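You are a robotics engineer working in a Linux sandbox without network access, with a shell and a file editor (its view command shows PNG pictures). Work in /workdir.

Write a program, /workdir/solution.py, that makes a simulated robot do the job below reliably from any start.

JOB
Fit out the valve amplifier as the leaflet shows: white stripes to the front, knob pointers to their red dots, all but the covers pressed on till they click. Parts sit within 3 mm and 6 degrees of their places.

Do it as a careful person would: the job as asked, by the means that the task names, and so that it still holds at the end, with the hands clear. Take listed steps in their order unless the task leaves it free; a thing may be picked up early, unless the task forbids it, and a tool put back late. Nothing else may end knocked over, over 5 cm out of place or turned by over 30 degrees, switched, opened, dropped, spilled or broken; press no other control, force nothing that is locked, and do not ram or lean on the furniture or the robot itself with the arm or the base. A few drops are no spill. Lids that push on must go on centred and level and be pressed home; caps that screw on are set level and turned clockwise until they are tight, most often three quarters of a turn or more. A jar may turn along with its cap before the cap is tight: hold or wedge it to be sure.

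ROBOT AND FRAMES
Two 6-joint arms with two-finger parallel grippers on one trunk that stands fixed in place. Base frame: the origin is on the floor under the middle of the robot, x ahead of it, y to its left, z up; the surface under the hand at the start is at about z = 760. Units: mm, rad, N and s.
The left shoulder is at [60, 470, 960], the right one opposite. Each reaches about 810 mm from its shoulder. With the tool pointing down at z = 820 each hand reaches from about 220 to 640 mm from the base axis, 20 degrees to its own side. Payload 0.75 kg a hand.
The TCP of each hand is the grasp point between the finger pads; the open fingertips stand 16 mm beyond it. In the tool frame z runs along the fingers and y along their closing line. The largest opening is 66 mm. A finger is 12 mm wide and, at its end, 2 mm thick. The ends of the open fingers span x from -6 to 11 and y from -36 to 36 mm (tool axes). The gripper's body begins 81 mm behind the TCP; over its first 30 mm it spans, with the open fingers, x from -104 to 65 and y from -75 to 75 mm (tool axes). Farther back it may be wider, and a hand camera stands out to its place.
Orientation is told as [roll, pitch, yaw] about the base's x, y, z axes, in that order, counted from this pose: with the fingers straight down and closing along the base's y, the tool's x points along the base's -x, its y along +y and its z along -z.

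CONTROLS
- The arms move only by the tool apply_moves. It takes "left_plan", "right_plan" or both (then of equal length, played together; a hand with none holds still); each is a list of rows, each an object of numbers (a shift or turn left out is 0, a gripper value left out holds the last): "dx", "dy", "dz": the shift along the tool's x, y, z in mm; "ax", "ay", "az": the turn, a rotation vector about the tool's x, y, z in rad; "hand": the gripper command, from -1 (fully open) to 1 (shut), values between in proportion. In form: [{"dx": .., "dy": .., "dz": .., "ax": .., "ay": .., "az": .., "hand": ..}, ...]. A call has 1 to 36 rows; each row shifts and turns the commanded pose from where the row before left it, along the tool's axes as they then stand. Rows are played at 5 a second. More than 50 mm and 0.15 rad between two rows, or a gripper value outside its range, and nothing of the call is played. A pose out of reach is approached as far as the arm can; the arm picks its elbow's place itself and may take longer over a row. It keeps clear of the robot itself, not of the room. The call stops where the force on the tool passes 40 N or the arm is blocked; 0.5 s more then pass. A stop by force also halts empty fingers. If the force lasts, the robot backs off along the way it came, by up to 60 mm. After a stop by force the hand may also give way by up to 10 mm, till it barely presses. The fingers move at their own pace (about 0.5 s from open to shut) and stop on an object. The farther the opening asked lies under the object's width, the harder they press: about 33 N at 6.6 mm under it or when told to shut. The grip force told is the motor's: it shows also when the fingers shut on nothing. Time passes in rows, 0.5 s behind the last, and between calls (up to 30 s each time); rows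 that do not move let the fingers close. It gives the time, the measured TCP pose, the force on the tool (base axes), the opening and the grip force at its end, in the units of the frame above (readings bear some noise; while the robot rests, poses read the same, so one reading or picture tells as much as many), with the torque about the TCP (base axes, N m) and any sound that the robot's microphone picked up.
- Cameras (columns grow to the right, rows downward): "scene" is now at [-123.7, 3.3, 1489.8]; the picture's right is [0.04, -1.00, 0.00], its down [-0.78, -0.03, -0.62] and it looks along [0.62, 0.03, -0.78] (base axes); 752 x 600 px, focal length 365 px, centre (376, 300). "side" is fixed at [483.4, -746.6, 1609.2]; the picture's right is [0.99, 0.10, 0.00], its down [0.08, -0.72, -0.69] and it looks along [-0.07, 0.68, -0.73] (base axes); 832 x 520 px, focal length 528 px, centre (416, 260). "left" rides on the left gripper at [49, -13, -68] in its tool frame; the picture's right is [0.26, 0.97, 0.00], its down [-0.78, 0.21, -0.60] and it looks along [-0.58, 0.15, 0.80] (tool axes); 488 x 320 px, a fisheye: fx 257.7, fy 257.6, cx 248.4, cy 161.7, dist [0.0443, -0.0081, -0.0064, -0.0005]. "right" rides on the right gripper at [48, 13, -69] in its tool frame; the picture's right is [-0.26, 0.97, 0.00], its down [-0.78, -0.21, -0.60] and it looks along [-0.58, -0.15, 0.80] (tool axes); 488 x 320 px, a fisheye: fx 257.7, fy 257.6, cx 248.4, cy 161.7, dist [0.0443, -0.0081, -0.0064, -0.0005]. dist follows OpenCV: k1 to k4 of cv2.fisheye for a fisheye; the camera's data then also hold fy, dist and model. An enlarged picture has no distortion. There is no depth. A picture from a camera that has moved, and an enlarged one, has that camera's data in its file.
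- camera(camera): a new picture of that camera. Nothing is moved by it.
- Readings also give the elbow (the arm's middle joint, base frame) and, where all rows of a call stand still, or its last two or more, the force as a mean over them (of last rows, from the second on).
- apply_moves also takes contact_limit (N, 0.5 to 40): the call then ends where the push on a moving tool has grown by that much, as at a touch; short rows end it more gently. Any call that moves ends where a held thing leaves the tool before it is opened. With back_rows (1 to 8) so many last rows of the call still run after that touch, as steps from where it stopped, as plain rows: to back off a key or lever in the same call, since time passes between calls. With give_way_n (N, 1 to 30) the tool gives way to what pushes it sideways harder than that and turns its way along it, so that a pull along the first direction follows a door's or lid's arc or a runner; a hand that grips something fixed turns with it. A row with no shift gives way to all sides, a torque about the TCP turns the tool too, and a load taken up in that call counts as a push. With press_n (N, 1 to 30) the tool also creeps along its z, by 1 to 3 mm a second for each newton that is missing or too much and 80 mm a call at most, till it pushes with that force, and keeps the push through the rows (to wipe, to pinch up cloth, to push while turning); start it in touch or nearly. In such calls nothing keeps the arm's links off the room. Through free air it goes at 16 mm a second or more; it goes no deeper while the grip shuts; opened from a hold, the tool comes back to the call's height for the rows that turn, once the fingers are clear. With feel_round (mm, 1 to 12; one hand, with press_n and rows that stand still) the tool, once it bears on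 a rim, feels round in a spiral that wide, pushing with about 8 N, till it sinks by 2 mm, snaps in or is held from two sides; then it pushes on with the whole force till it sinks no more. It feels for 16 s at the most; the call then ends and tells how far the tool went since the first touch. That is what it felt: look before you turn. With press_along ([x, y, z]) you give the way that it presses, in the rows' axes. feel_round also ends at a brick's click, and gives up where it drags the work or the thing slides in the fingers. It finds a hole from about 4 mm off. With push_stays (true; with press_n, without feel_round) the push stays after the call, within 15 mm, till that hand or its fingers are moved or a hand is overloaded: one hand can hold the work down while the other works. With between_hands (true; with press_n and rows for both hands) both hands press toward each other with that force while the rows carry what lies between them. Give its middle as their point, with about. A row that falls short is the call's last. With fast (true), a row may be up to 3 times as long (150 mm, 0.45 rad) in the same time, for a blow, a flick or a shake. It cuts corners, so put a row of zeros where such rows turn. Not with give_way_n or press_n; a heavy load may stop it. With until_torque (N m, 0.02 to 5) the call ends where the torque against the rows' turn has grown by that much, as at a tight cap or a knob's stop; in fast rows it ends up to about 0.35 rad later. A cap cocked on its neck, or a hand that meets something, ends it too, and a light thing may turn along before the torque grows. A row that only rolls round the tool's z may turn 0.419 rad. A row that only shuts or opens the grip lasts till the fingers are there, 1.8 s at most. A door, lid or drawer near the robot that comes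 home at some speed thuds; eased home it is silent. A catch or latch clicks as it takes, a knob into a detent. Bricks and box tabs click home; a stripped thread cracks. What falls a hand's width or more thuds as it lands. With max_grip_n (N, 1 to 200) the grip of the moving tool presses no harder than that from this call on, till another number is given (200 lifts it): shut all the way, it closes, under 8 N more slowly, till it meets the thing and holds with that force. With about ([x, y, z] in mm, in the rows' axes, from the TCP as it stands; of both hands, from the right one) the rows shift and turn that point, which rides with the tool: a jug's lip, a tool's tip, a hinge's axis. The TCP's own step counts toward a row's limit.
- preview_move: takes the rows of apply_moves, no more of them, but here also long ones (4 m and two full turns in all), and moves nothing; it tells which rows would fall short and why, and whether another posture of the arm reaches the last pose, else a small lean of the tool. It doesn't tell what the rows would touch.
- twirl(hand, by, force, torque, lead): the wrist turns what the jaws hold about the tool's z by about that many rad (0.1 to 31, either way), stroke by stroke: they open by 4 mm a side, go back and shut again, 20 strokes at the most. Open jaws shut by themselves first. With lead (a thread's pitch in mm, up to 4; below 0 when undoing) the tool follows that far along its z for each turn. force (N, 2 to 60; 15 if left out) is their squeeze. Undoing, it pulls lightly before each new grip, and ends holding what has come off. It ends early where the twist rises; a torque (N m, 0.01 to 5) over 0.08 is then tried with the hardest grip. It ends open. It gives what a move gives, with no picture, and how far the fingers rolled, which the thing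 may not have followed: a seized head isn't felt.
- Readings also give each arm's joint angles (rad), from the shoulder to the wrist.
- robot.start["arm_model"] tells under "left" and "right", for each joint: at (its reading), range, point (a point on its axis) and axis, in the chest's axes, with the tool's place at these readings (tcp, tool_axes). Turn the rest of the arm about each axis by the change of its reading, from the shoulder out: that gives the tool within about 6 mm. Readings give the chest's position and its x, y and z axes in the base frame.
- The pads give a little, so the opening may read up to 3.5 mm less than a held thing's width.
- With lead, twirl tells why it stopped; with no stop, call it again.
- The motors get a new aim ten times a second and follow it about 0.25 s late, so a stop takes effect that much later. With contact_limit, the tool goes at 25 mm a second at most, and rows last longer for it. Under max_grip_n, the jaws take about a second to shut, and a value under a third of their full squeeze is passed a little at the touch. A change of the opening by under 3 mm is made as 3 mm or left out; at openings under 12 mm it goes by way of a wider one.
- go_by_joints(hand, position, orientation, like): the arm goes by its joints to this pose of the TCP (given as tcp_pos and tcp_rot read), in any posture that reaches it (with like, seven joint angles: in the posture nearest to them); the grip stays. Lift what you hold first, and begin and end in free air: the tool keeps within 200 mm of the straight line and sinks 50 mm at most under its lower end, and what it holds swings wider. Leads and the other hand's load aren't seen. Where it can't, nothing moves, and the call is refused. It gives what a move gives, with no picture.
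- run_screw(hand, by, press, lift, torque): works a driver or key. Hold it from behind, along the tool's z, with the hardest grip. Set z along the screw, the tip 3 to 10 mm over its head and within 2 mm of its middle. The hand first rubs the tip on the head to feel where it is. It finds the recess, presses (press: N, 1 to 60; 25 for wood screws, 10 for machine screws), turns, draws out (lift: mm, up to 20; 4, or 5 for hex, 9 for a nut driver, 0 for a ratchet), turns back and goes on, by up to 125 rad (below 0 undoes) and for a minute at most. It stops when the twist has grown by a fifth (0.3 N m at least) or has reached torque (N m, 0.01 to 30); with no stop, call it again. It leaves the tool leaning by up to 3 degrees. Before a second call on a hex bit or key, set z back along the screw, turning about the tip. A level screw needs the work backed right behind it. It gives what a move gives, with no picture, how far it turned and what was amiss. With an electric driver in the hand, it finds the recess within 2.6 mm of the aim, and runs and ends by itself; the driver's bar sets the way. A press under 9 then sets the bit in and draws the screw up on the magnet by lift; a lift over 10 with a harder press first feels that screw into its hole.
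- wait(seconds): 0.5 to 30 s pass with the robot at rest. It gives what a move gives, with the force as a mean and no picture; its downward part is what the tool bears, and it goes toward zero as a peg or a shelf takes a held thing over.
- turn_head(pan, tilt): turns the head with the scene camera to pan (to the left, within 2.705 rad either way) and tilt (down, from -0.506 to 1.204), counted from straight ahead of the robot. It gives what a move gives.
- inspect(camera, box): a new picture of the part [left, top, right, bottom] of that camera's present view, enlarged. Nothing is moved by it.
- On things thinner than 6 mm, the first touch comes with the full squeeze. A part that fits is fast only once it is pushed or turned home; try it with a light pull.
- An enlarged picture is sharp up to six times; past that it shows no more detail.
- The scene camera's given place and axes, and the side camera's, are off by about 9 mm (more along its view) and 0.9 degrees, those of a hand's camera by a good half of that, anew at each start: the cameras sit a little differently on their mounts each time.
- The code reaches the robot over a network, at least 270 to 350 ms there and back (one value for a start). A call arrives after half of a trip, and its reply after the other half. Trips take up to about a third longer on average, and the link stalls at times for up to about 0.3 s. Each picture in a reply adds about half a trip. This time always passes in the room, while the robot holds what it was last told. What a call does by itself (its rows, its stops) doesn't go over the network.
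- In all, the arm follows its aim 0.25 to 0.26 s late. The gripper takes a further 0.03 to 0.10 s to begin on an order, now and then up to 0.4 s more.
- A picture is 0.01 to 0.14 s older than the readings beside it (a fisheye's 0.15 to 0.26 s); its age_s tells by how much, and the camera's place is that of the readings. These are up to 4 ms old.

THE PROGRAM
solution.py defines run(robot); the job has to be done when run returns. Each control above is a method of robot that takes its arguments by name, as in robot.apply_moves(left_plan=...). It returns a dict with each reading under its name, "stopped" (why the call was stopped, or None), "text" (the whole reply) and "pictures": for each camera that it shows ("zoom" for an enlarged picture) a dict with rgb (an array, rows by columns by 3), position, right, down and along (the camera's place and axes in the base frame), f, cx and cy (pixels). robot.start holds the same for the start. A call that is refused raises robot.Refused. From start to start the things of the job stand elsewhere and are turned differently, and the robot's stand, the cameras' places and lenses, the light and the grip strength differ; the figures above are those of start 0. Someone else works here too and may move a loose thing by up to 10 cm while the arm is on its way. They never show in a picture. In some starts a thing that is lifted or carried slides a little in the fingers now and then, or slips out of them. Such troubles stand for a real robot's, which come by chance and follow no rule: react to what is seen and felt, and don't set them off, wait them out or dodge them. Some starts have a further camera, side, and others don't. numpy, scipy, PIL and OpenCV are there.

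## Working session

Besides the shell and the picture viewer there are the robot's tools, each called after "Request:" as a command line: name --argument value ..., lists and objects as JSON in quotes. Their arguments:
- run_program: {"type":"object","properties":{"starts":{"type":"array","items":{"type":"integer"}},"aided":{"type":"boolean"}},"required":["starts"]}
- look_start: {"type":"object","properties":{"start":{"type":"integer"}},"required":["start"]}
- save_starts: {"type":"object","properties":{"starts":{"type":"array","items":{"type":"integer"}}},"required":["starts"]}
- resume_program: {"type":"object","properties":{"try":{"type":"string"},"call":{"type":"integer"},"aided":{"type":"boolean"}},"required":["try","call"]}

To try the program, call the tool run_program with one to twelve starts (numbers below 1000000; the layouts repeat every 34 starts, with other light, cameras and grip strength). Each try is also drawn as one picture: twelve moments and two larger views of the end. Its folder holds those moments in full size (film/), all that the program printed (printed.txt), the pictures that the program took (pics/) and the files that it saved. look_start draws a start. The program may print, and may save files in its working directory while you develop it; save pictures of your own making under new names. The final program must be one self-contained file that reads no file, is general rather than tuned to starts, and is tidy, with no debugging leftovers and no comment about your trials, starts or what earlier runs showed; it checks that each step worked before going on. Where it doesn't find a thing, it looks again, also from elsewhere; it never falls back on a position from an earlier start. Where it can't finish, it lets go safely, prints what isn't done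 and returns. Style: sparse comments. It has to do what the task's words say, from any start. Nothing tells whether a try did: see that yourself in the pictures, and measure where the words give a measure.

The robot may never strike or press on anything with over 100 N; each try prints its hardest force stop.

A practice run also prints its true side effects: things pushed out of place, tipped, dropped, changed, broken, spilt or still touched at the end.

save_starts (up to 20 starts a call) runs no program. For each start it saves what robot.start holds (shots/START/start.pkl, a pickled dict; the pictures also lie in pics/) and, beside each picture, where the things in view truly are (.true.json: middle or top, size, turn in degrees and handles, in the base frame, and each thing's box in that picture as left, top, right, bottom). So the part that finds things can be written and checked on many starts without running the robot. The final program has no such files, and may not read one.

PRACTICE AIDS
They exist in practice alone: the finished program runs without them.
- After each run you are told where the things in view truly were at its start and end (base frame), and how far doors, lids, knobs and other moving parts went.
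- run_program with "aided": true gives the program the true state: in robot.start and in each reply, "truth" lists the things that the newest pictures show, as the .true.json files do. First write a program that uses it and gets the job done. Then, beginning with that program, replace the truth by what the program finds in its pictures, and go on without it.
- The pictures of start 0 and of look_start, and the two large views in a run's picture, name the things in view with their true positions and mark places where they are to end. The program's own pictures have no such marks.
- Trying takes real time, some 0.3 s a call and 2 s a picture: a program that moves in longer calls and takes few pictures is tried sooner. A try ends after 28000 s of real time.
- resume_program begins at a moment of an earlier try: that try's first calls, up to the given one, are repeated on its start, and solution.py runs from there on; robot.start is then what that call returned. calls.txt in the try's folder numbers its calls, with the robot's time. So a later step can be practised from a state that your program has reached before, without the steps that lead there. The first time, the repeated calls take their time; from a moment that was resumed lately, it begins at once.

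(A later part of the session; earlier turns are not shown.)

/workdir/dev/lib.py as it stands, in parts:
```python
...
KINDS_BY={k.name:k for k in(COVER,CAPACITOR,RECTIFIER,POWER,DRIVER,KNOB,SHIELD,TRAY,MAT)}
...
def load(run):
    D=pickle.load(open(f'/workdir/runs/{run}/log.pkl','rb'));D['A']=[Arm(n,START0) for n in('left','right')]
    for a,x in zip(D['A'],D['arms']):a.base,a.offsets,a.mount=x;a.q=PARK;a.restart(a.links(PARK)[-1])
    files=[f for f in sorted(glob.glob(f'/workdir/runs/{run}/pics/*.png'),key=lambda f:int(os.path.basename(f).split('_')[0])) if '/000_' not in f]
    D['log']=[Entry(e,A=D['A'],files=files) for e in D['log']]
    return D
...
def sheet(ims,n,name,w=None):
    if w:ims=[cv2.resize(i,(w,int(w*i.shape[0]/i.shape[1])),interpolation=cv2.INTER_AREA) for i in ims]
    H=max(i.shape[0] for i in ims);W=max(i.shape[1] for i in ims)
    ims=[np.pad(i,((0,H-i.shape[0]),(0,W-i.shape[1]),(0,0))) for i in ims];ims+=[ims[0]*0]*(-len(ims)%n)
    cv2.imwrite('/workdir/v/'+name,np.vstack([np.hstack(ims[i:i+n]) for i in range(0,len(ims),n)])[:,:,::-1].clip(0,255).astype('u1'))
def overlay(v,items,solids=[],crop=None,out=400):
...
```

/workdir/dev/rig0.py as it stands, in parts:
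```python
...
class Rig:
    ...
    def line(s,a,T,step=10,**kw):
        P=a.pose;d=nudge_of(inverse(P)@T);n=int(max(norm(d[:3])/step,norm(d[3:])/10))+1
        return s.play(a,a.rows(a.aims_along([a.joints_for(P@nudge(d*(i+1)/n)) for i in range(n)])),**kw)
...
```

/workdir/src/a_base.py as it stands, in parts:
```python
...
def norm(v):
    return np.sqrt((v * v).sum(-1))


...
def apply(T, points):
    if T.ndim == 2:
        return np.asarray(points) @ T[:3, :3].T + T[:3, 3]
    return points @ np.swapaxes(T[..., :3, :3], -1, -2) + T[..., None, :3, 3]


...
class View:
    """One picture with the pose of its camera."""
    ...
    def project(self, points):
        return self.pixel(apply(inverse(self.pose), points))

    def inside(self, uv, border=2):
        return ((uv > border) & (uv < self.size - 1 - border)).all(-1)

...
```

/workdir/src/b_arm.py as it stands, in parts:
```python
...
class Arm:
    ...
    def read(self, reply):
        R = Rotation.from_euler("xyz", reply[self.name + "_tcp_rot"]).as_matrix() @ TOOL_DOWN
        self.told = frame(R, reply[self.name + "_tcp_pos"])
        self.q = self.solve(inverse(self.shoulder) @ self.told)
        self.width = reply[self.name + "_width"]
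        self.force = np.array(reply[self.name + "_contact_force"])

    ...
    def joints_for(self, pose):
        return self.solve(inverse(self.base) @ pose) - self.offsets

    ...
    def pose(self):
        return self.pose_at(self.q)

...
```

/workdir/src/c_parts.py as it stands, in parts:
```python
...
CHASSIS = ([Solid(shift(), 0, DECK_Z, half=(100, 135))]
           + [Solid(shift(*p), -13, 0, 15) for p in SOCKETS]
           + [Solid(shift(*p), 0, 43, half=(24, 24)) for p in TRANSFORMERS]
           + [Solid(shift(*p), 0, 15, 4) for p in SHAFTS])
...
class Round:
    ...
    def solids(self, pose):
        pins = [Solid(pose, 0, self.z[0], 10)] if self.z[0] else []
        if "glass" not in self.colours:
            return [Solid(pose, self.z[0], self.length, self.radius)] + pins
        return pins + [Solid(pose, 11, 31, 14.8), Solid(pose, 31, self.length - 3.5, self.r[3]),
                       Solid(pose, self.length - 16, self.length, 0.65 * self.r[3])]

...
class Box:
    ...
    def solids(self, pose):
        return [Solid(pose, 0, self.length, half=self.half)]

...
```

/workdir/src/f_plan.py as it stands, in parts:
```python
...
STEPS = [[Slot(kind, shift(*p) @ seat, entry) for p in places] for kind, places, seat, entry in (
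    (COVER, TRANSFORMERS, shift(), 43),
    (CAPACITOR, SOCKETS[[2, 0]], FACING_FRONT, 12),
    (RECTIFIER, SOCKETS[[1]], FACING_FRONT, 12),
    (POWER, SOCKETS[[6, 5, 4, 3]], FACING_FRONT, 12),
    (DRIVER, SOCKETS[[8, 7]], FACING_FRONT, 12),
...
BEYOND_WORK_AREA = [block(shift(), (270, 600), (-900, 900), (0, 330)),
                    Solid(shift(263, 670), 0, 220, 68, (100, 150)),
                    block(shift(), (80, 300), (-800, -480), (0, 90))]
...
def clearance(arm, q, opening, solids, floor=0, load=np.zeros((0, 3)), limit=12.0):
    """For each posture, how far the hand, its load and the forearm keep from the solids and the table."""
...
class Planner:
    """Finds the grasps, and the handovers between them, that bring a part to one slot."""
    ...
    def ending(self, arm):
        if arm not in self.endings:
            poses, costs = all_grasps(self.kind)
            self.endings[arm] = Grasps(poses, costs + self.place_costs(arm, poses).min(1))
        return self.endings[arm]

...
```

View /workdir/start0/pics/000_scene.png

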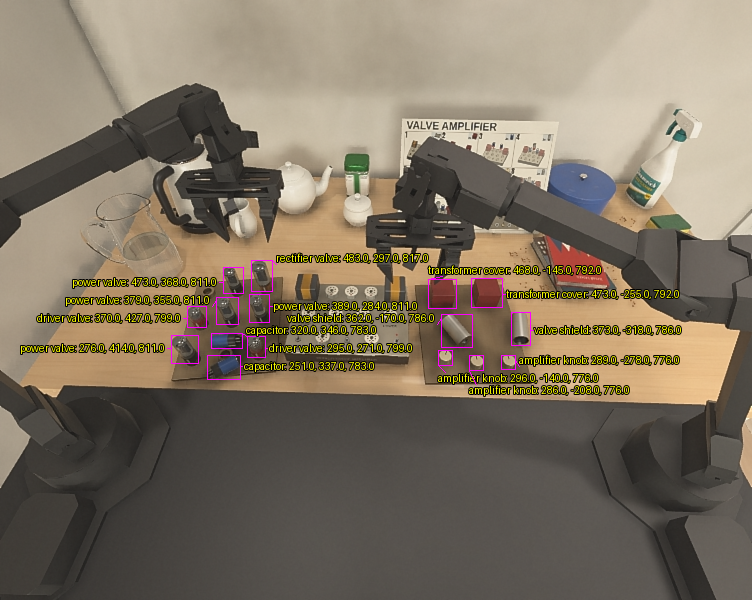

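View /workdir/runs/029_start25/film/04_306s.png

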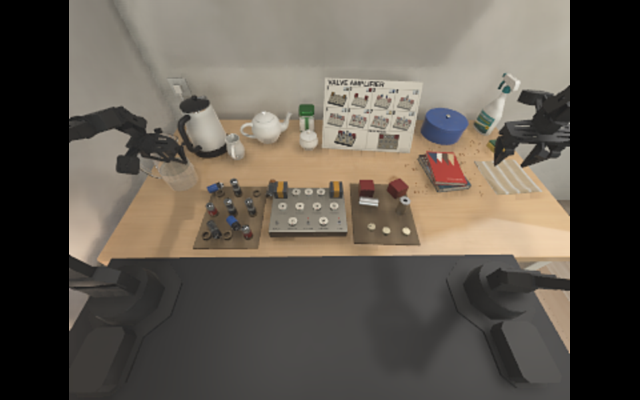

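```bash
cd /workdir && cat > /tmp/a.py <<'E'
exec(open('/workdir/dev/lib.py').read())
ims=[]
for run in ('029_start25','029_start10'):
    D=load(run)
    e=[e for e in D['log'] if e['cam']=='scene'][3]
    f=sorted(glob.glob(f'/workdir/runs/{run}/pics/*scene*.png'))
    print(f[:4])
    import json
    g=[x for x in f if '/000_' not in x][0]
    J=json.load(open(g[:-4]+'.json'));J['rgb']=cv2.imread(g)[:,:,::-1]
    v=View(J);v.pose=e['pose'];im=v.rgb.copy()
    for y in (600,650,700,750,800,-700,-800,-900):
        P=v.project(np.array([[-170,y,0],[450,y,0.]])).astype(int);cv2.line(im,tuple(map(int,P[0])),tuple(map(int,P[1])),(0,255,0),1)
    ims.append(im[100:450])
sheet(ims,1,'wall.png',1100)
E
python3 /tmp/a.py
```

```text
['/workdir/runs/029_start25/pics/000_scene.png', '/workdir/runs/029_start25/pics/005_scene.png']
['/workdir/runs/029_start10/pics/000_scene.png', '/workdir/runs/029_start10/pics/005_scene.png']
```

View /workdir/v/wall.png

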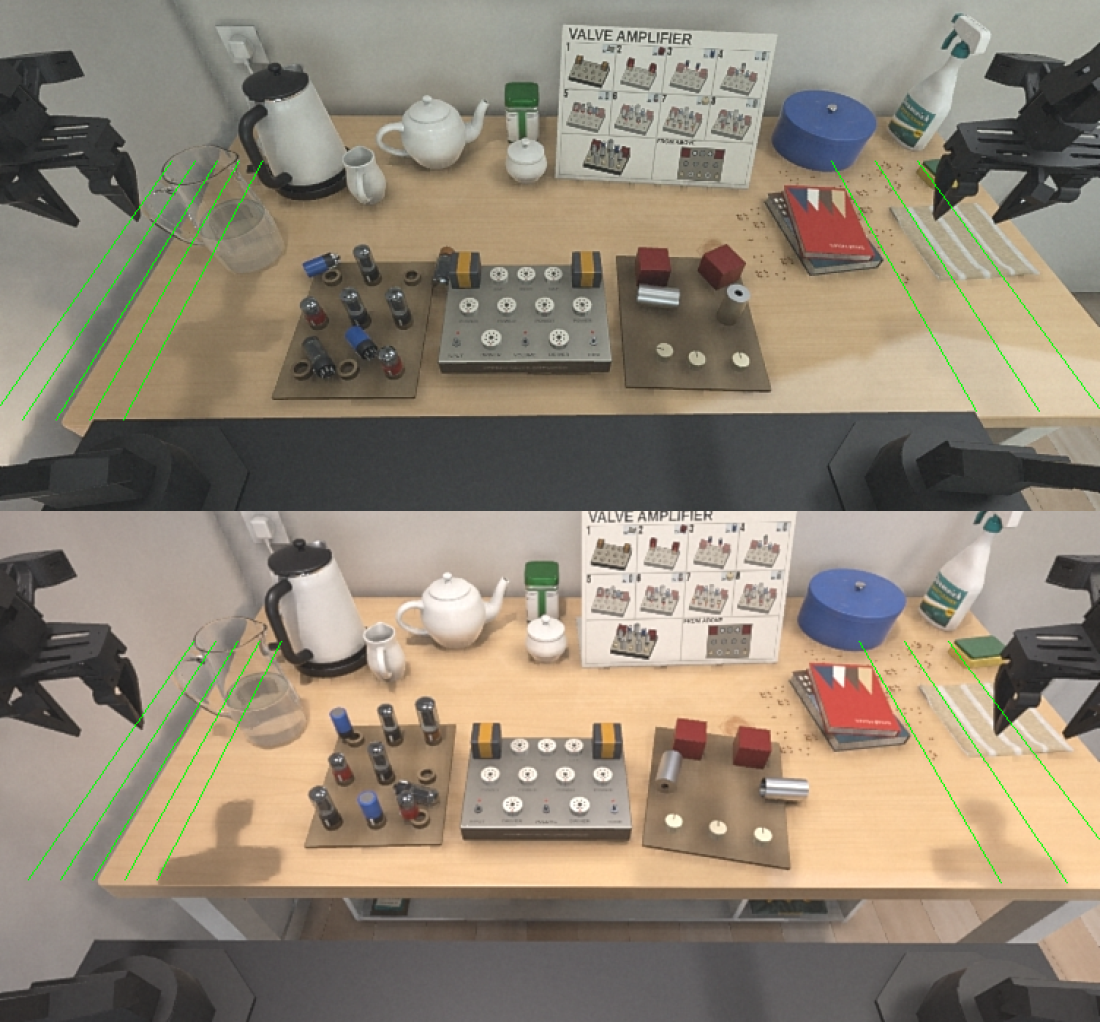

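```bash
cd /workdir && cat > /tmp/a.py <<'E'
exec(open('/workdir/dev/lib.py').read())
ims=[]
for run in ('029_start7','029_start14','029_start19','029_start25'):
    D=load(run)
    S=D['surveys'][-1] if run!='029_start25' else D['surveys'][2]
    print(run,'tray',S['mats'][0][:2,3],np.degrees(np.arctan2(S['mats'][0][1,0],S['mats'][0][0,0])),'base',D['A'][0].base[:2,3])
    for n,T in S['loose']:
        c=apply(T,KINDS_BY[n].length/2*Z)
        if abs(c[1])<175:
            print('  ',n,c,T[:3,2])
            V=sorted([D['log'][i]['v'] for i in S['views'] if D['log'][i]['cam']=='left'],key=lambda v:norm(v.pose[:3,3]-c)+1000*(not v.inside(v.project(c),40)))
            ims+=[overlay(v,[],[],(c,260),370) for v in [D['log'][S['views'][0]]['v']]+V[:2]]
sheet(ims,3,'gap.png')
E
python3 /tmp/a.py; python3 - <<'E'
import json,glob,numpy as np
for n in range(34):
    f=glob.glob(f'/workdir/shots/{n}/pics/*scene*.true.json')
    if not f:continue
    T=json.load(open(f[0]));T=T if isinstance(T,list) else T['things']
    ch=[t for t in T if 'chassis' in t['name'] or t['name']=='valve amplifier']
    if n==0:print([t['name'] for t in T],T[0])
E
```

```text
029_start7 tray [ -1.85 281.83] 1.727932820483479 base [-415.69  442.16]
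   driver valve [-43.7  150.74  16.28] [-1.   -0.03 -0.06]
029_start14 tray [ -1.55 279.96] 0.07550628697017407 base [-430.5   343.19]
   power valve [-25.04 151.8   15.09] [ 1.   -0.   -0.01]
029_start19 tray [  0.29 279.66] -0.00783015311394919 base [-321.59  447.12]
   rectifier valve [ 67.38 152.37  17.42] [-1.   -0.02  0.01]
029_start25 tray [ -2.64 279.72] 0.12759258929179984 base [-314.37  444.25]
   rectifier valve [115.71 151.74  17.31] [-1.    0.05 -0.01]
['transformer cover', 'transformer cover', 'power valve', 'power valve', 'power valve', 'power valve', 'driver valve', 'driver valve', 'rectifier valve', 'capacitor', 'capacitor', 'valve shield', 'valve shield', 'amplifier knob', 'amplifier knob', 'amplifier knob'] {'name': 'transformer cover', 'centre': [468.0, -145.0, 792.0], 'size': [54.0, 54.0, 48.0], 'yaw': -88.0, 'tilt': 0, 'foot_top_z': [768.0, 816.0], 'box': [428, 279, 456, 308]}
```

View /workdir/v/gap.png

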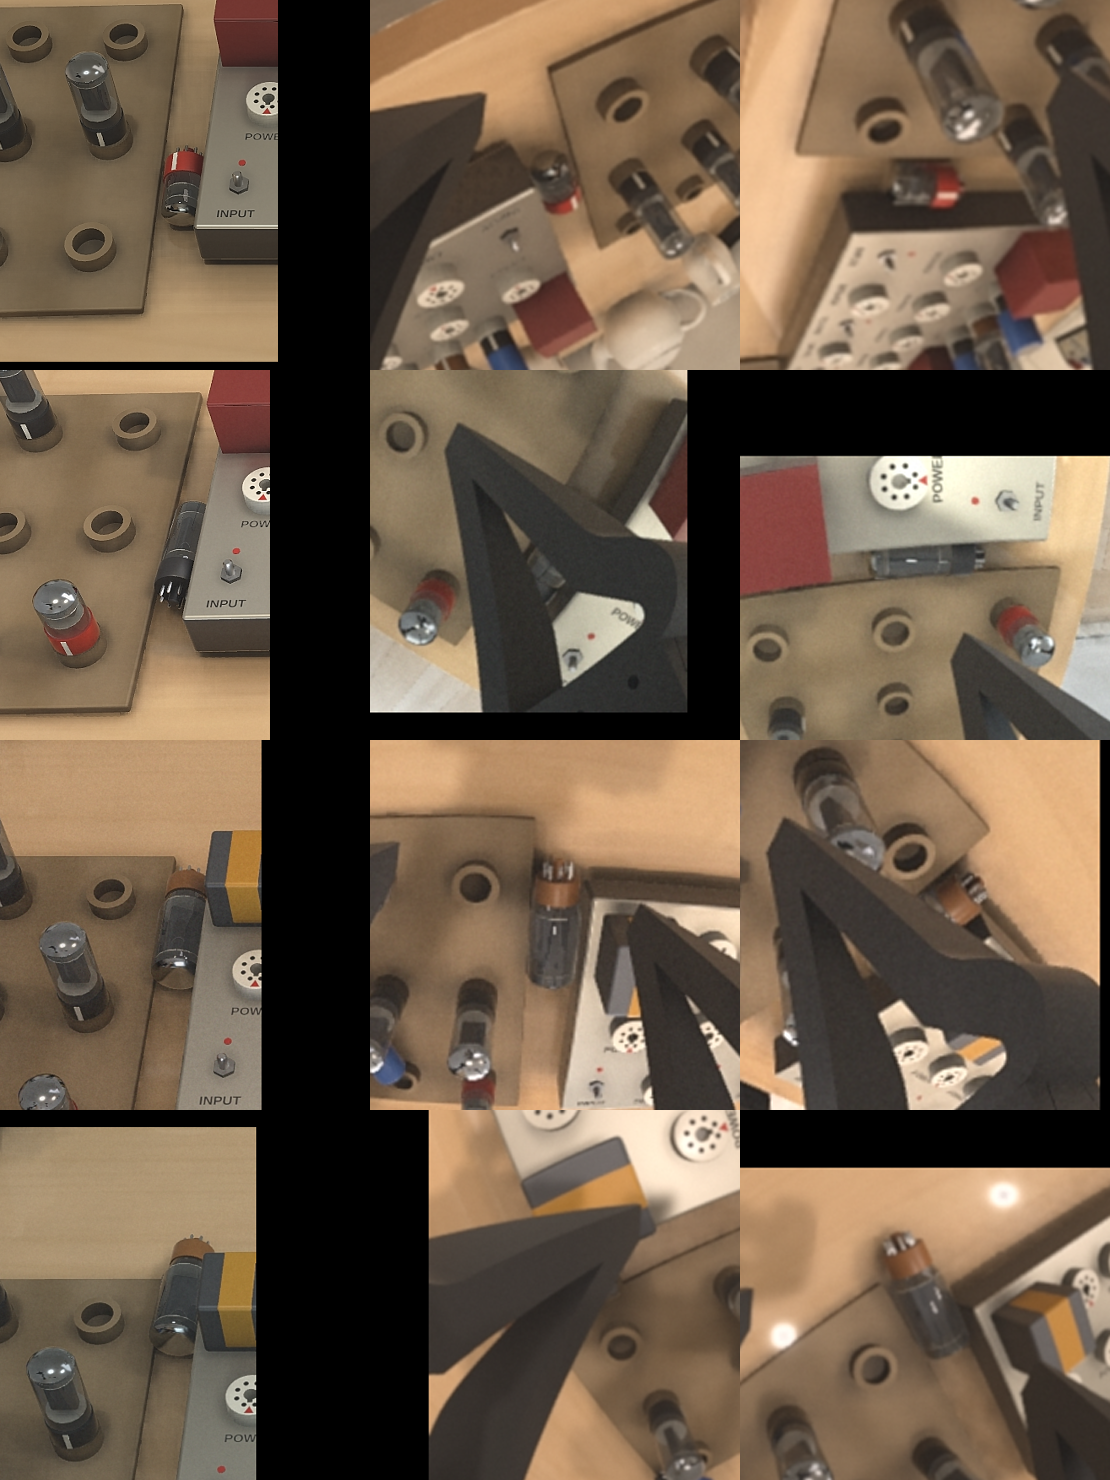

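```bash
cd /workdir && for s in 1 19 25; do echo "== $s"; awk '/PLAN amplifier/{p=1} /PLAN valve shield/{p=0} p' runs/029_start$s/notes.txt | grep -E "PLAN|SETBACK|ASIDE|CHECK|GAVE" | sed 's/amplifier knob//' | cut -c1-110; done
```

```text
== 1
[1611|120] PLAN  [ -72. -212.8 16.9] up True left 20.63 h12/t30 h11/t180 h12/t15
[1642|121] PLAN  [ -72.3 -213.8 50.4] up True left 18.27 h11/t29 h11/t180 h12/t0
[1685|121] PLAN  [ -51. -171.5 199.9] lying True right 10.35 h11/t179 h12/t0
[1721|121] PLAN  [ 46. -141.6 217.8] lying True left 3.42 h12/t0
[1768|122] CHECK  True True [0. 0.1 0.7] 2.98
[1768|123] PLAN  [ -94.7 -355.3 16.8] up True right 10.74 h12/t15
[1790|123] PLAN  [ -94.2 -354.8 47.7] up True right 19.13 h11/t15 h11/t180 h12/t15
[1830|124] PLAN  [ 37.7 -133.4 199.5] lying True left 14.2 h11/t180 h12/t15
[1864|124] PLAN  [ 36.2 -132.9 200.1] lying True right 8.15 h11/t15
[1915|125] CHECK  True True [0. 0.1 0.5] -0.22
[1915|125] PLAN  [ -94.7 -285.4 17. ] up True right 4.91 h12/t15
[1938|126] PLAN  [ -92.2 -284.9 48.6] up True right 2.45 h13/t15
[1980|126] CHECK  True True [ 0.1 -0.1 0.7] 0.67
== 19
[1567|135] PLAN  [ -95. -301.6 16.8] up True right 29.34 h12/t0 h11/t165 h10/t60
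[1590|136] SETBACK  no way to its place was found
[1590|136] PLAN  [ -95.2 -301.5 47.4] up True right 27.46 h12/t0 h11/t165 h10/t60
[1636|137] SETBACK  no way to its place was found
[1636|138] PLAN  [-32.6 83.6 218.4] lying True left 31.38 h11/t164 h12/t0 h11/t165 h10/t60
[1692|140] SETBACK  no way to its place was found
[1692|140] ASIDE  [ -71.7 -278. 8.2] 0
[1726|142] PLAN  [ -72.8 -278.8 17.1] up True right 27.34 h12/t0 h11/t180 h10/t60
[1750|143] PLAN  [ -71.5 -278.9 46.1] up True right 25.72 h11/t1 h11/t165 h10/t60
[1791|144] PLAN  [ 3.2 68.4 222.6] lying True left 20.92 h11/t165 h10/t60
[1838|145] PLAN  [ -33.8 -129. 175.8] lying True right 10.23 h11/t60
[2053|146] CHECK  True False [0.1 0.2 1.9] 1.18
[2090|146] CHECK  True True [ 0.1 -0. 0.7] 0.51
[2090|147] PLAN  [ -96.7 -374.3 16.8] up True right 4.2 h12/t0
[2117|148] PLAN  [ -95.5 -373.9 46.5] up True right 2.84 h12/t0
[2167|148] CHECK  True True [ 0.1 -0.1 0.6] -0.86
[2167|149] PLAN  [ -94.5 -231.6 17. ] up True right 4.72 h12/t0
[2190|149] PLAN  [ -96.2 -233.1 46.4] up True right 3.42 h12/t0
[2236|150] CHECK  True True [ 0. -0.1 0.6] 0.87
== 25
[1913|175] PLAN  [ -87. -346.1 16.9] up True right 35.16 h12/t0 h11/t165 h8/t60
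[1942|176] SETBACK  no way to its place was found
[1942|176] SETBACK  no way to its place was found
[1942|177] PLAN  [ -86.3 -345.9 47.3] up True right 35.69 h13/t1 h11/t165 h8/t60
[1983|178] PLAN  [-61. 91.1 246.4] lying True left 40.82 h11/t165 h7/t30 h11/t165 h8/t60
[2029|179] SETBACK  no way to its place was found
[2029|180] PLAN  [ -13. -149.7 210.4] lying True right 33.55 h7/t30 h11/t165 h8/t60
[2068|181] SETBACK  no way to its place was found
[2068|181] SETBACK  no way to its place was found
[2068|181] SETBACK  no way to its place was found
[2068|181] GAVE UP  no way to its place was found
```

```bash
cd /workdir && for s in 9 10; do echo "== $s"; awk '/PLAN amplifier/{p=1} /PLAN valve shield/{p=0} p' runs/029_start$s/notes.txt | grep -E "PLAN|SETBACK|ASIDE|CHECK|GAVE" | sed 's/amplifier knob//' | cut -c1-110; done; grep CHECK runs/029_start9/notes.txt | head -16| cut -c1-100
```

```text
== 9
[1713|124] PLAN  [ -95.8 -210.4 17.3] up True left 10.56 h12/t30
[1742|124] PLAN  [ -96.1 -210.2 46.4] up True left 5.51 h12/t29
[1804|124] CHECK  True True [0. 0. 0.5] 3.8
[1836|125] CHECK  True True [0. 0. 0.6] 3.7
[1876|126] CHECK  True True [0. 0. 0.5] 3.74
[1911|126] CHECK  True True [0. 0. 0.6] 3.64
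[1950|127] CHECK  True True [0. 0. 0.6] 3.71
[1990|128] CHECK  True True [0. 0. 0.5] 3.85
[2017|128] SETBACK  the part does not sit right
[2022|128] CHECK  True True [0. 0. 0.5] 3.66
[2067|129] CHECK  True True [0. 0. 0.5] 3.75
[2099|130] CHECK  True True [0. 0.1 0.6] 3.48
[2099|130] PLAN  [ -97.6 -280.4 17.1] up True right 3.93 h12/t0
[2126|131] PLAN  [ -97.2 -281.8 46.9] up True right 2.63 h12/t0
[2190|131] CHECK  True True [0. 0. 0.5] 2.15
[2190|132] PLAN  [ -99.5 -350.4 17.1] up True right 4.67 h12/t0
[2213|132] PLAN  [ -99.1 -348.7 47.9] up True right 3.36 h12/t0
[2257|133] CHECK  True True [0. 0. 0.4] 0.26
== 10
[2193|141] PLAN  [ -99.2 -344. 16.8] up True right 31.25 h12/t0 h11/t180 h10/t60
[2217|142] PLAN  [-100.1 -343.3 46.7] up True right 30.25 h13/t0 h11/t180 h10/t60
[2265|143] PLAN  [ 19.9 -79.3 234.4] lying True left 22.58 h12/t180 h10/t60
[2301|143] PLAN  [ -45.7 -112.4 195.2] lying True right 12.73 h10/t60
[2344|144] CHECK  True False [0.1 0.1 2.2] 1.07
[2388|144] CHECK  True True [0. 0.1 0.8] 1.25
[2388|145] PLAN  [ -72.1 -206.7 16.1] up True right 10.33 h12/t15
[2415|146] PLAN  [ -71.9 -206.2 46.9] up True right 8.22 h11/t15
[2465|146] CHECK  True True [0.1 0.2 2.1] 6.78
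[2501|147] CHECK  True True [ 0.1 -0.1 2.3] -0.27
[2533|147] CHECK  True True [0.1 0.2 2. ] 0.41
[2533|148] PLAN  [ -85.5 -275.4 16.5] up True right 4.67 h12/t0
[2557|148] PLAN  [ -86.6 -277.1 46.1] up True right 4.39 h12/t0
[2607|148] CHECK  True True [ 0. -0.1 0.7] 0.24
[410|56] CHECK transformer cover True False [-0. -0.8 -1.7] 0.0
[474|57] CHECK transformer cover True False [-0.2 0.2 -1.8] 0.0
[684|66] CHECK capacitor True True [0.1 0. 0.7] -0.19
[1091|98] CHECK capacitor True True [0.1 0.1 0.8] -0.56
[1169|100] CHECK rectifier valve True True [0. 0. 0.9] 0.46
[1257|105] CHECK power valve True True [ 0.1 -0. 1. ] -1.02
[1358|109] CHECK power valve True True [ 0.1 -0. 1.1] -1.05
[1489|114] CHECK power valve True True [0.1 0. 0.9] -0.38
[1566|117] CHECK power valve True True [0.1 0.1 1. ] -0.02
[1641|120] CHECK driver valve True True [0.1 0.1 0.9] -0.67
[1713|122] CHECK driver valve True True [0.1 0.1 0.9] -0.41
[1804|124] CHECK amplifier knob True True [0. 0. 0.5] 3.8
[1836|125] CHECK amplifier knob True True [0. 0. 0.6] 3.7
[1876|126] CHECK amplifier knob True True [0. 0. 0.5] 3.74
[1911|126] CHECK amplifier knob True True [0. 0. 0.6] 3.64
[1950|127] CHECK amplifier knob True True [0. 0. 0.6] 3.71
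```

```bash
cd /workdir && awk -F'[[|]' '$2>=2415 && $2<=2533' runs/029_start10/notes.txt | sed 's/hardest press of base, trunk or arm so far: 38 N//' | grep -vE "TEXT (wait|appl) *$" | cut -c1-130; echo; awk -F'[[|]' '$2>=1742 && $2<=1880' runs/029_start9/notes.txt | cut -c1-130
```

```text
[2415|145] fit 73 [ 0.4 0.2 0.4 0.7 -0.2 -0. ] 0.81 50 mark -1 0.90 0.02
[2415|146] PLAN amplifier knob [ -71.9 -206.2 46.9] up True right 8.22 h11/t15
[2422|146] fit 74 [ 0. 0. -0. 0.4 -0.1 -0. ] 0.8 49 mark 2 0.67 0.01
[2429|146] settled 1 [-0.1 -0.1 -1.3]
[2432|146] probe 0 [-0.5 -0. -4.3 0.2 -0. 0.3] [1.4 0.1 2. ]
[2435|146] down [ 0.2 -0.4 1.8 -0. 0. -0.4] [-3.9 -4.3 2.9]
[2438|146] press 8 [-0.1 0.2 -0.4] [ 0. -0. 0.] F [ 0.6 0. 11.1]
[2441|146] press 16 [-0.3 0.1 -0.5] [ 0.1 -0.4 -0.1] F [ 4.8 6.4 13.1]
[2444|146] press 23 [-0.5 -0.2 -0.7] [ 0.1 -0.2 0.3] F [ 2.1 2.6 15.8]
[2447|146] press 29 [-0.5 -0.1 -0.9] [ 0.1 -0.2 0.2] F [ 4.4 7.6 19.6]
[2448|146] TEXT appl heard: snap 
[2449|146] TEXT wait heard: pop 
[2449|146] press 35 [-1. -2.1 -6.8] [-0.9 0.4 -0.1] F [ 7.8 9.5 26.2]
[2465|146] fit 75 [ 0.1 0.2 2.1 -0. 0. -0. ] 0.8 50 mark 7 0.98 0.01
[2465|146] CHECK amplifier knob True True [0.1 0.2 2.1] 6.78
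[2476|146] fit 76 [ 0. 0.5 0.1 -0. -0. 0. ] 0.8 82 mark -1 0.88 0.0 0.46
[2483|146] pick pick [ 0.6 -0.3 0.3 -0. -0.1 -0.1] [ 1.3 -1.5 2.3]
[2483|146] settled 0 [ 0. -0.7 -0.3]
[2486|146] width 25.7
[2501|147] fit 77 [ 0.1 -0.1 2.3 0. 0. 0. ] 0.8 50 mark -1 0.98 0.01
[2501|147] CHECK amplifier knob True True [ 0.1 -0.1 2.3] -0.27
[2514|147] settled 1 [ 0.4 -0.5 -0.1]
[2520|147] press 8 [ 0. 0. -0.2] [-0.2 -0. 0.1] F [ 7.2 -8.1 11.8]
[2533|147] fit 78 [ 0.1 0.2 2. -0. 0. -0. ] 0.81 50 mark 1 0.98 0.02
[2533|147] CHECK amplifier knob True True [0.1 0.2 2. ] 0.41
[2533|148] PLAN amplifier knob [ -85.5 -275.4 16.5] up True right 4.67 h12/t0

[1742|124] fit 65 [ 0. 0. -0.2 -1. -0.3 0. ] 0.6 45 mark 0 0.55 0.01
[1742|124] PLAN amplifier knob [ -96.1 -210.2 46.4] up True left 5.51 h12/t29
[1750|124] fit 66 [-0.3 -0.3 -0.4 -1. -0.3 -0. ] 0.7 66 mark 0 0.51 0.32 0.03
[1757|124] settled 1 [ 0.3 -0.3 1. ]
[1760|124] probe 0 [-0.8 -0.5 -2.5 -0.3 0.2 0.3] [0.2 1.2 2.3]
[1763|124] fit 67 [-0.1 -0.1 -0.1 0. -0.1 -0. ] 0.68 67 mark 1 0.51 0.5 0.04
[1772|124] settled 2 [-0.2 -0.3 0.9]
[1775|124] probe 1 [ 0.4 0.3 -3.4 0. -0.2 0.1] [ 0.4 -0.2 2.3]
[1778|124] down [ 0.3 -0.3 1.9 -0. -0.2 -0.1] [ 1. -0.7 3. ]
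[1781|124] press 8 [-0.3 0.6 -0.6] [0.1 0.1 0.4] F [ 0.3 -0.9 10.1]
[1784|124] press 16 [-0.4 0.4 -0.6] [ 0.2 -0.3 -0.5] F [ 1.3 0. 11.2]
[1787|124] press 23 [-0.5 0.7 -0.9] [ 0.1 -0.1 -0.4] F [ 0.9 -0.6 18.5]
[1788|124] TEXT appl heard: snap
[1790|124] press 29 [-0.4 0.8 -1.7] [ 0.2 -0.1 0.3] F [ 6.9 -6.9 14.4]
[1804|124] fit 68 [ 0. 0. 0.5 -0. -0. -0. ] 0.6 48 mark 3 0.88 0.0
[1804|124] CHECK amplifier knob True True [0. 0. 0.5] 3.8
[1812|125] fit 69 [ 0.3 0.3 -0.2 0. -0. 0. ] 0.66 62 mark 0 0.59 0.0 0.18
[1820|125] pick pick [-0.4 -0.1 -0.3 -0.3 -0.1 -0.1] [-0.2 -0.7 3.8]
[1820|125] settled 0 [ 0.1 -0.3 0.4]
[1822|125] width 26.0
[1836|125] fit 70 [ 0. 0. 0.6 -0. -0. -0. ] 0.64 48 mark 4 0.87 0.0
[1836|125] CHECK amplifier knob True True [0. 0. 0.6] 3.7
[1849|126] fit 71 [ 0.4 0.4 -0.4 0. 0.1 -0. ] 0.8 60 mark 1 0.82 0.0 0.31
[1856|126] pick pick [ 0.3 -0.7 -1.1 0.4 -0. -0.6] [2.1 0. 2.5]
[1856|126] settled 0 [0.3 0.6 1.1]
[1858|126] width 25.6
[1876|126] fit 72 [ 0. 0. 0.5 -0. -0. -0. ] 0.63 48 mark 2 0.87 0.0
[1876|126] CHECK amplifier knob True True [0. 0. 0.5] 3.74
```

```bash
cd /workdir && grep -l "pop" runs/02[59]*/notes.txt; grep -h "heard" runs/02[59]*/notes.txt | sed 's/.*heard/heard/; s/hardest.*//' | sort | uniq -c; cat > /tmp/a.py <<'E'
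exec(open('/workdir/dev/lib.py').read())
for n in (1,3,9,10,14,19,23):
    D=load(f'029_start{n}');A=D['A'];eye=[e for e in D['log'] if e['cam']=='scene'][-1]['pose'][:3,3]
    S=CHASSIS+BEYOND_WORK_AREA+[s for st in STEPS[:5] for sl in st for s in sl.kind.solids(sl.pose)]
    print(n,A[0].base[:2,3].round())
    for sl in STEPS[5]:
        P=Planner(A,sl,S,eye,np.random.default_rng(0));o=[]
        for a in A:
            g,c=P.ending(a);i=c.argmin();T=sl.pose@g[i]
            gap=clearance(a,a.joints_for(T[None]),34,S)[0]
            o.append(f'{a.name} n{(c<np.inf).sum()} n<9:{(c<9).sum()} best {c[i]:.1f} z{T[:3,2]} y{T[:2,1]} gap {gap:.1f}')
        print('  ',*o,sep=' | ')
E
python3 /tmp/a.py
```

```text
runs/029_start10/notes.txt
      1 heard: pop 
    178 heard: snap
     23 heard: snap 
1 [-320.  399.]
   | left n68 n<9:54 best 3.6 z[-0.07 -0.25 -0.97] y[-0.97  0.26] gap 4.9 | right n0 n<9:0 best inf z[-0.26  0.    0.97] y[0. 1.] gap -109.2
   | left n11 n<9:11 best 2.9 z[ 0.  0. -1.] y[-0.87  0.5 ] gap 5.9 | right n5 n<9:2 best 8.4 z[ 0.07  0.25 -0.97] y[-0.97  0.26] gap 2.1
   | left n23 n<9:20 best 4.0 z[-0. -0. -1.] y[ 0.71 -0.71] gap 4.4 | right n83 n<9:59 best 3.6 z[-0.07  0.25 -0.97] y[0.97 0.26] gap 4.9
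3 [-320.  545.]
   | left n76 n<9:57 best 3.6 z[-0.07 -0.25 -0.97] y[-0.97  0.26] gap 4.9 | right n31 n<9:22 best 3.9 z[-0.  0. -1.] y[-0.71 -0.71] gap 4.4
   | left n3 n<9:2 best 8.4 z[ 0.07 -0.25 -0.97] y[0.97 0.26] gap 2.1 | right n16 n<9:12 best 2.9 z[ 0. -0. -1.] y[0.87 0.5 ] gap 5.9
   | left n0 n<9:0 best inf z[-0.26  0.    0.97] y[0. 1.] gap -109.3 | right n76 n<9:57 best 3.6 z[-0.07  0.25 -0.97] y[0.97 0.26] gap 4.9
9 [-318.  443.]
   | left n72 n<9:55 best 3.6 z[-0.07 -0.25 -0.97] y[-0.97  0.26] gap 4.9 | right n2 n<9:0 best 13.3 z[ 0.84  0.22 -0.5 ] y[-0.26  0.97] gap 2.5
   | left n15 n<9:12 best 2.9 z[ 0.  0. -1.] y[-0.87  0.5 ] gap 5.9 | right n14 n<9:11 best 3.1 z[ 0. -0. -1.] y[0.87 0.5 ] gap 5.9
   | left n11 n<9:4 best 6.4 z[-0.   -0.26 -0.97] y[-1.  0.] gap 3.4 | right n76 n<9:56 best 3.6 z[-0.07  0.25 -0.97] y[0.97 0.26] gap 4.9
10 [-425.  447.]
   | left n103 n<9:67 best 3.6 z[-0.07 -0.25 -0.97] y[-0.97  0.26] gap 4.9 | right n3 n<9:0 best 12.4 z[ 0.84  0.22 -0.5 ] y[-0.26  0.97] gap 3.9
   | left n26 n<9:12 best 4.0 z[ 0.  0. -1.] y[-0.87  0.5 ] gap 5.9 | right n15 n<9:3 best 8.4 z[ 0.07  0.25 -0.97] y[-0.97  0.26] gap 2.1
   | left n6 n<9:0 best 10.1 z[ 0.84 -0.22 -0.5 ] y[0.26 0.97] gap 3.9 | right n103 n<9:64 best 3.6 z[-0.07  0.25 -0.97] y[0.97 0.26] gap 4.9
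14 [-430.  343.]
   | left n94 n<9:66 best 3.6 z[-0.07 -0.25 -0.97] y[-0.97  0.26] gap 4.9 | right n0 n<9:0 best inf z[-0.26  0.    0.97] y[0. 1.] gap -82.5
   | left n28 n<9:14 best 2.9 z[ 0. -0. -1.] y[0.87 0.5 ] gap 5.9 | right n1 n<9:0 best 15.8 z[ 0.84  0.22 -0.5 ] y[-0.26  0.97] gap 2.5
   | left n51 n<9:28 best 5.1 z[-0. -0. -1.] y[ 0.71 -0.71] gap 4.4 | right n91 n<9:47 best 4.5 z[-0.13  0.48 -0.87] y[0.97 0.26] gap 4.2
19 [-322.  447.]
   | left n70 n<9:55 best 3.6 z[-0.07 -0.25 -0.97] y[-0.97  0.26] gap 4.9 | right n3 n<9:0 best 10.7 z[ 0.84  0.22 -0.5 ] y[-0.26  0.97] gap 3.9
   | left n13 n<9:12 best 2.9 z[ 0.  0. -1.] y[-0.87  0.5 ] gap 5.9 | right n15 n<9:11 best 3.3 z[ 0.  0. -1.] y[-0.87  0.5 ] gap 5.9
   | left n9 n<9:3 best 6.6 z[-0.   -0.26 -0.97] y[-1.  0.] gap 3.4 | right n80 n<9:57 best 3.6 z[-0.07  0.25 -0.97] y[0.97 0.26] gap 4.9
23 [-419.  494.]
   | left n100 n<9:63 best 3.6 z[-0.07 -0.25 -0.97] y[-0.97  0.26] gap 4.9 | right n5 n<9:0 best 10.2 z[ 0.84  0.22 -0.5 ] y[-0.26  0.97] gap 3.9
   | left n15 n<9:3 best 8.5 z[ 0.71 -0.   -0.71] y[-0. -1.] gap 3.9 | right n26 n<9:12 best 4.1 z[ 0. -0. -1.] y[0.87 0.5 ] gap 5.9
   | left n2 n<9:0 best 13.0 z[ 0.84 -0.22 -0.5 ] y[0.26 0.97] gap 3.9 | right n102 n<9:67 best 3.6 z[-0.07  0.25 -0.97] y[0.97 0.26] gap 4.9
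```

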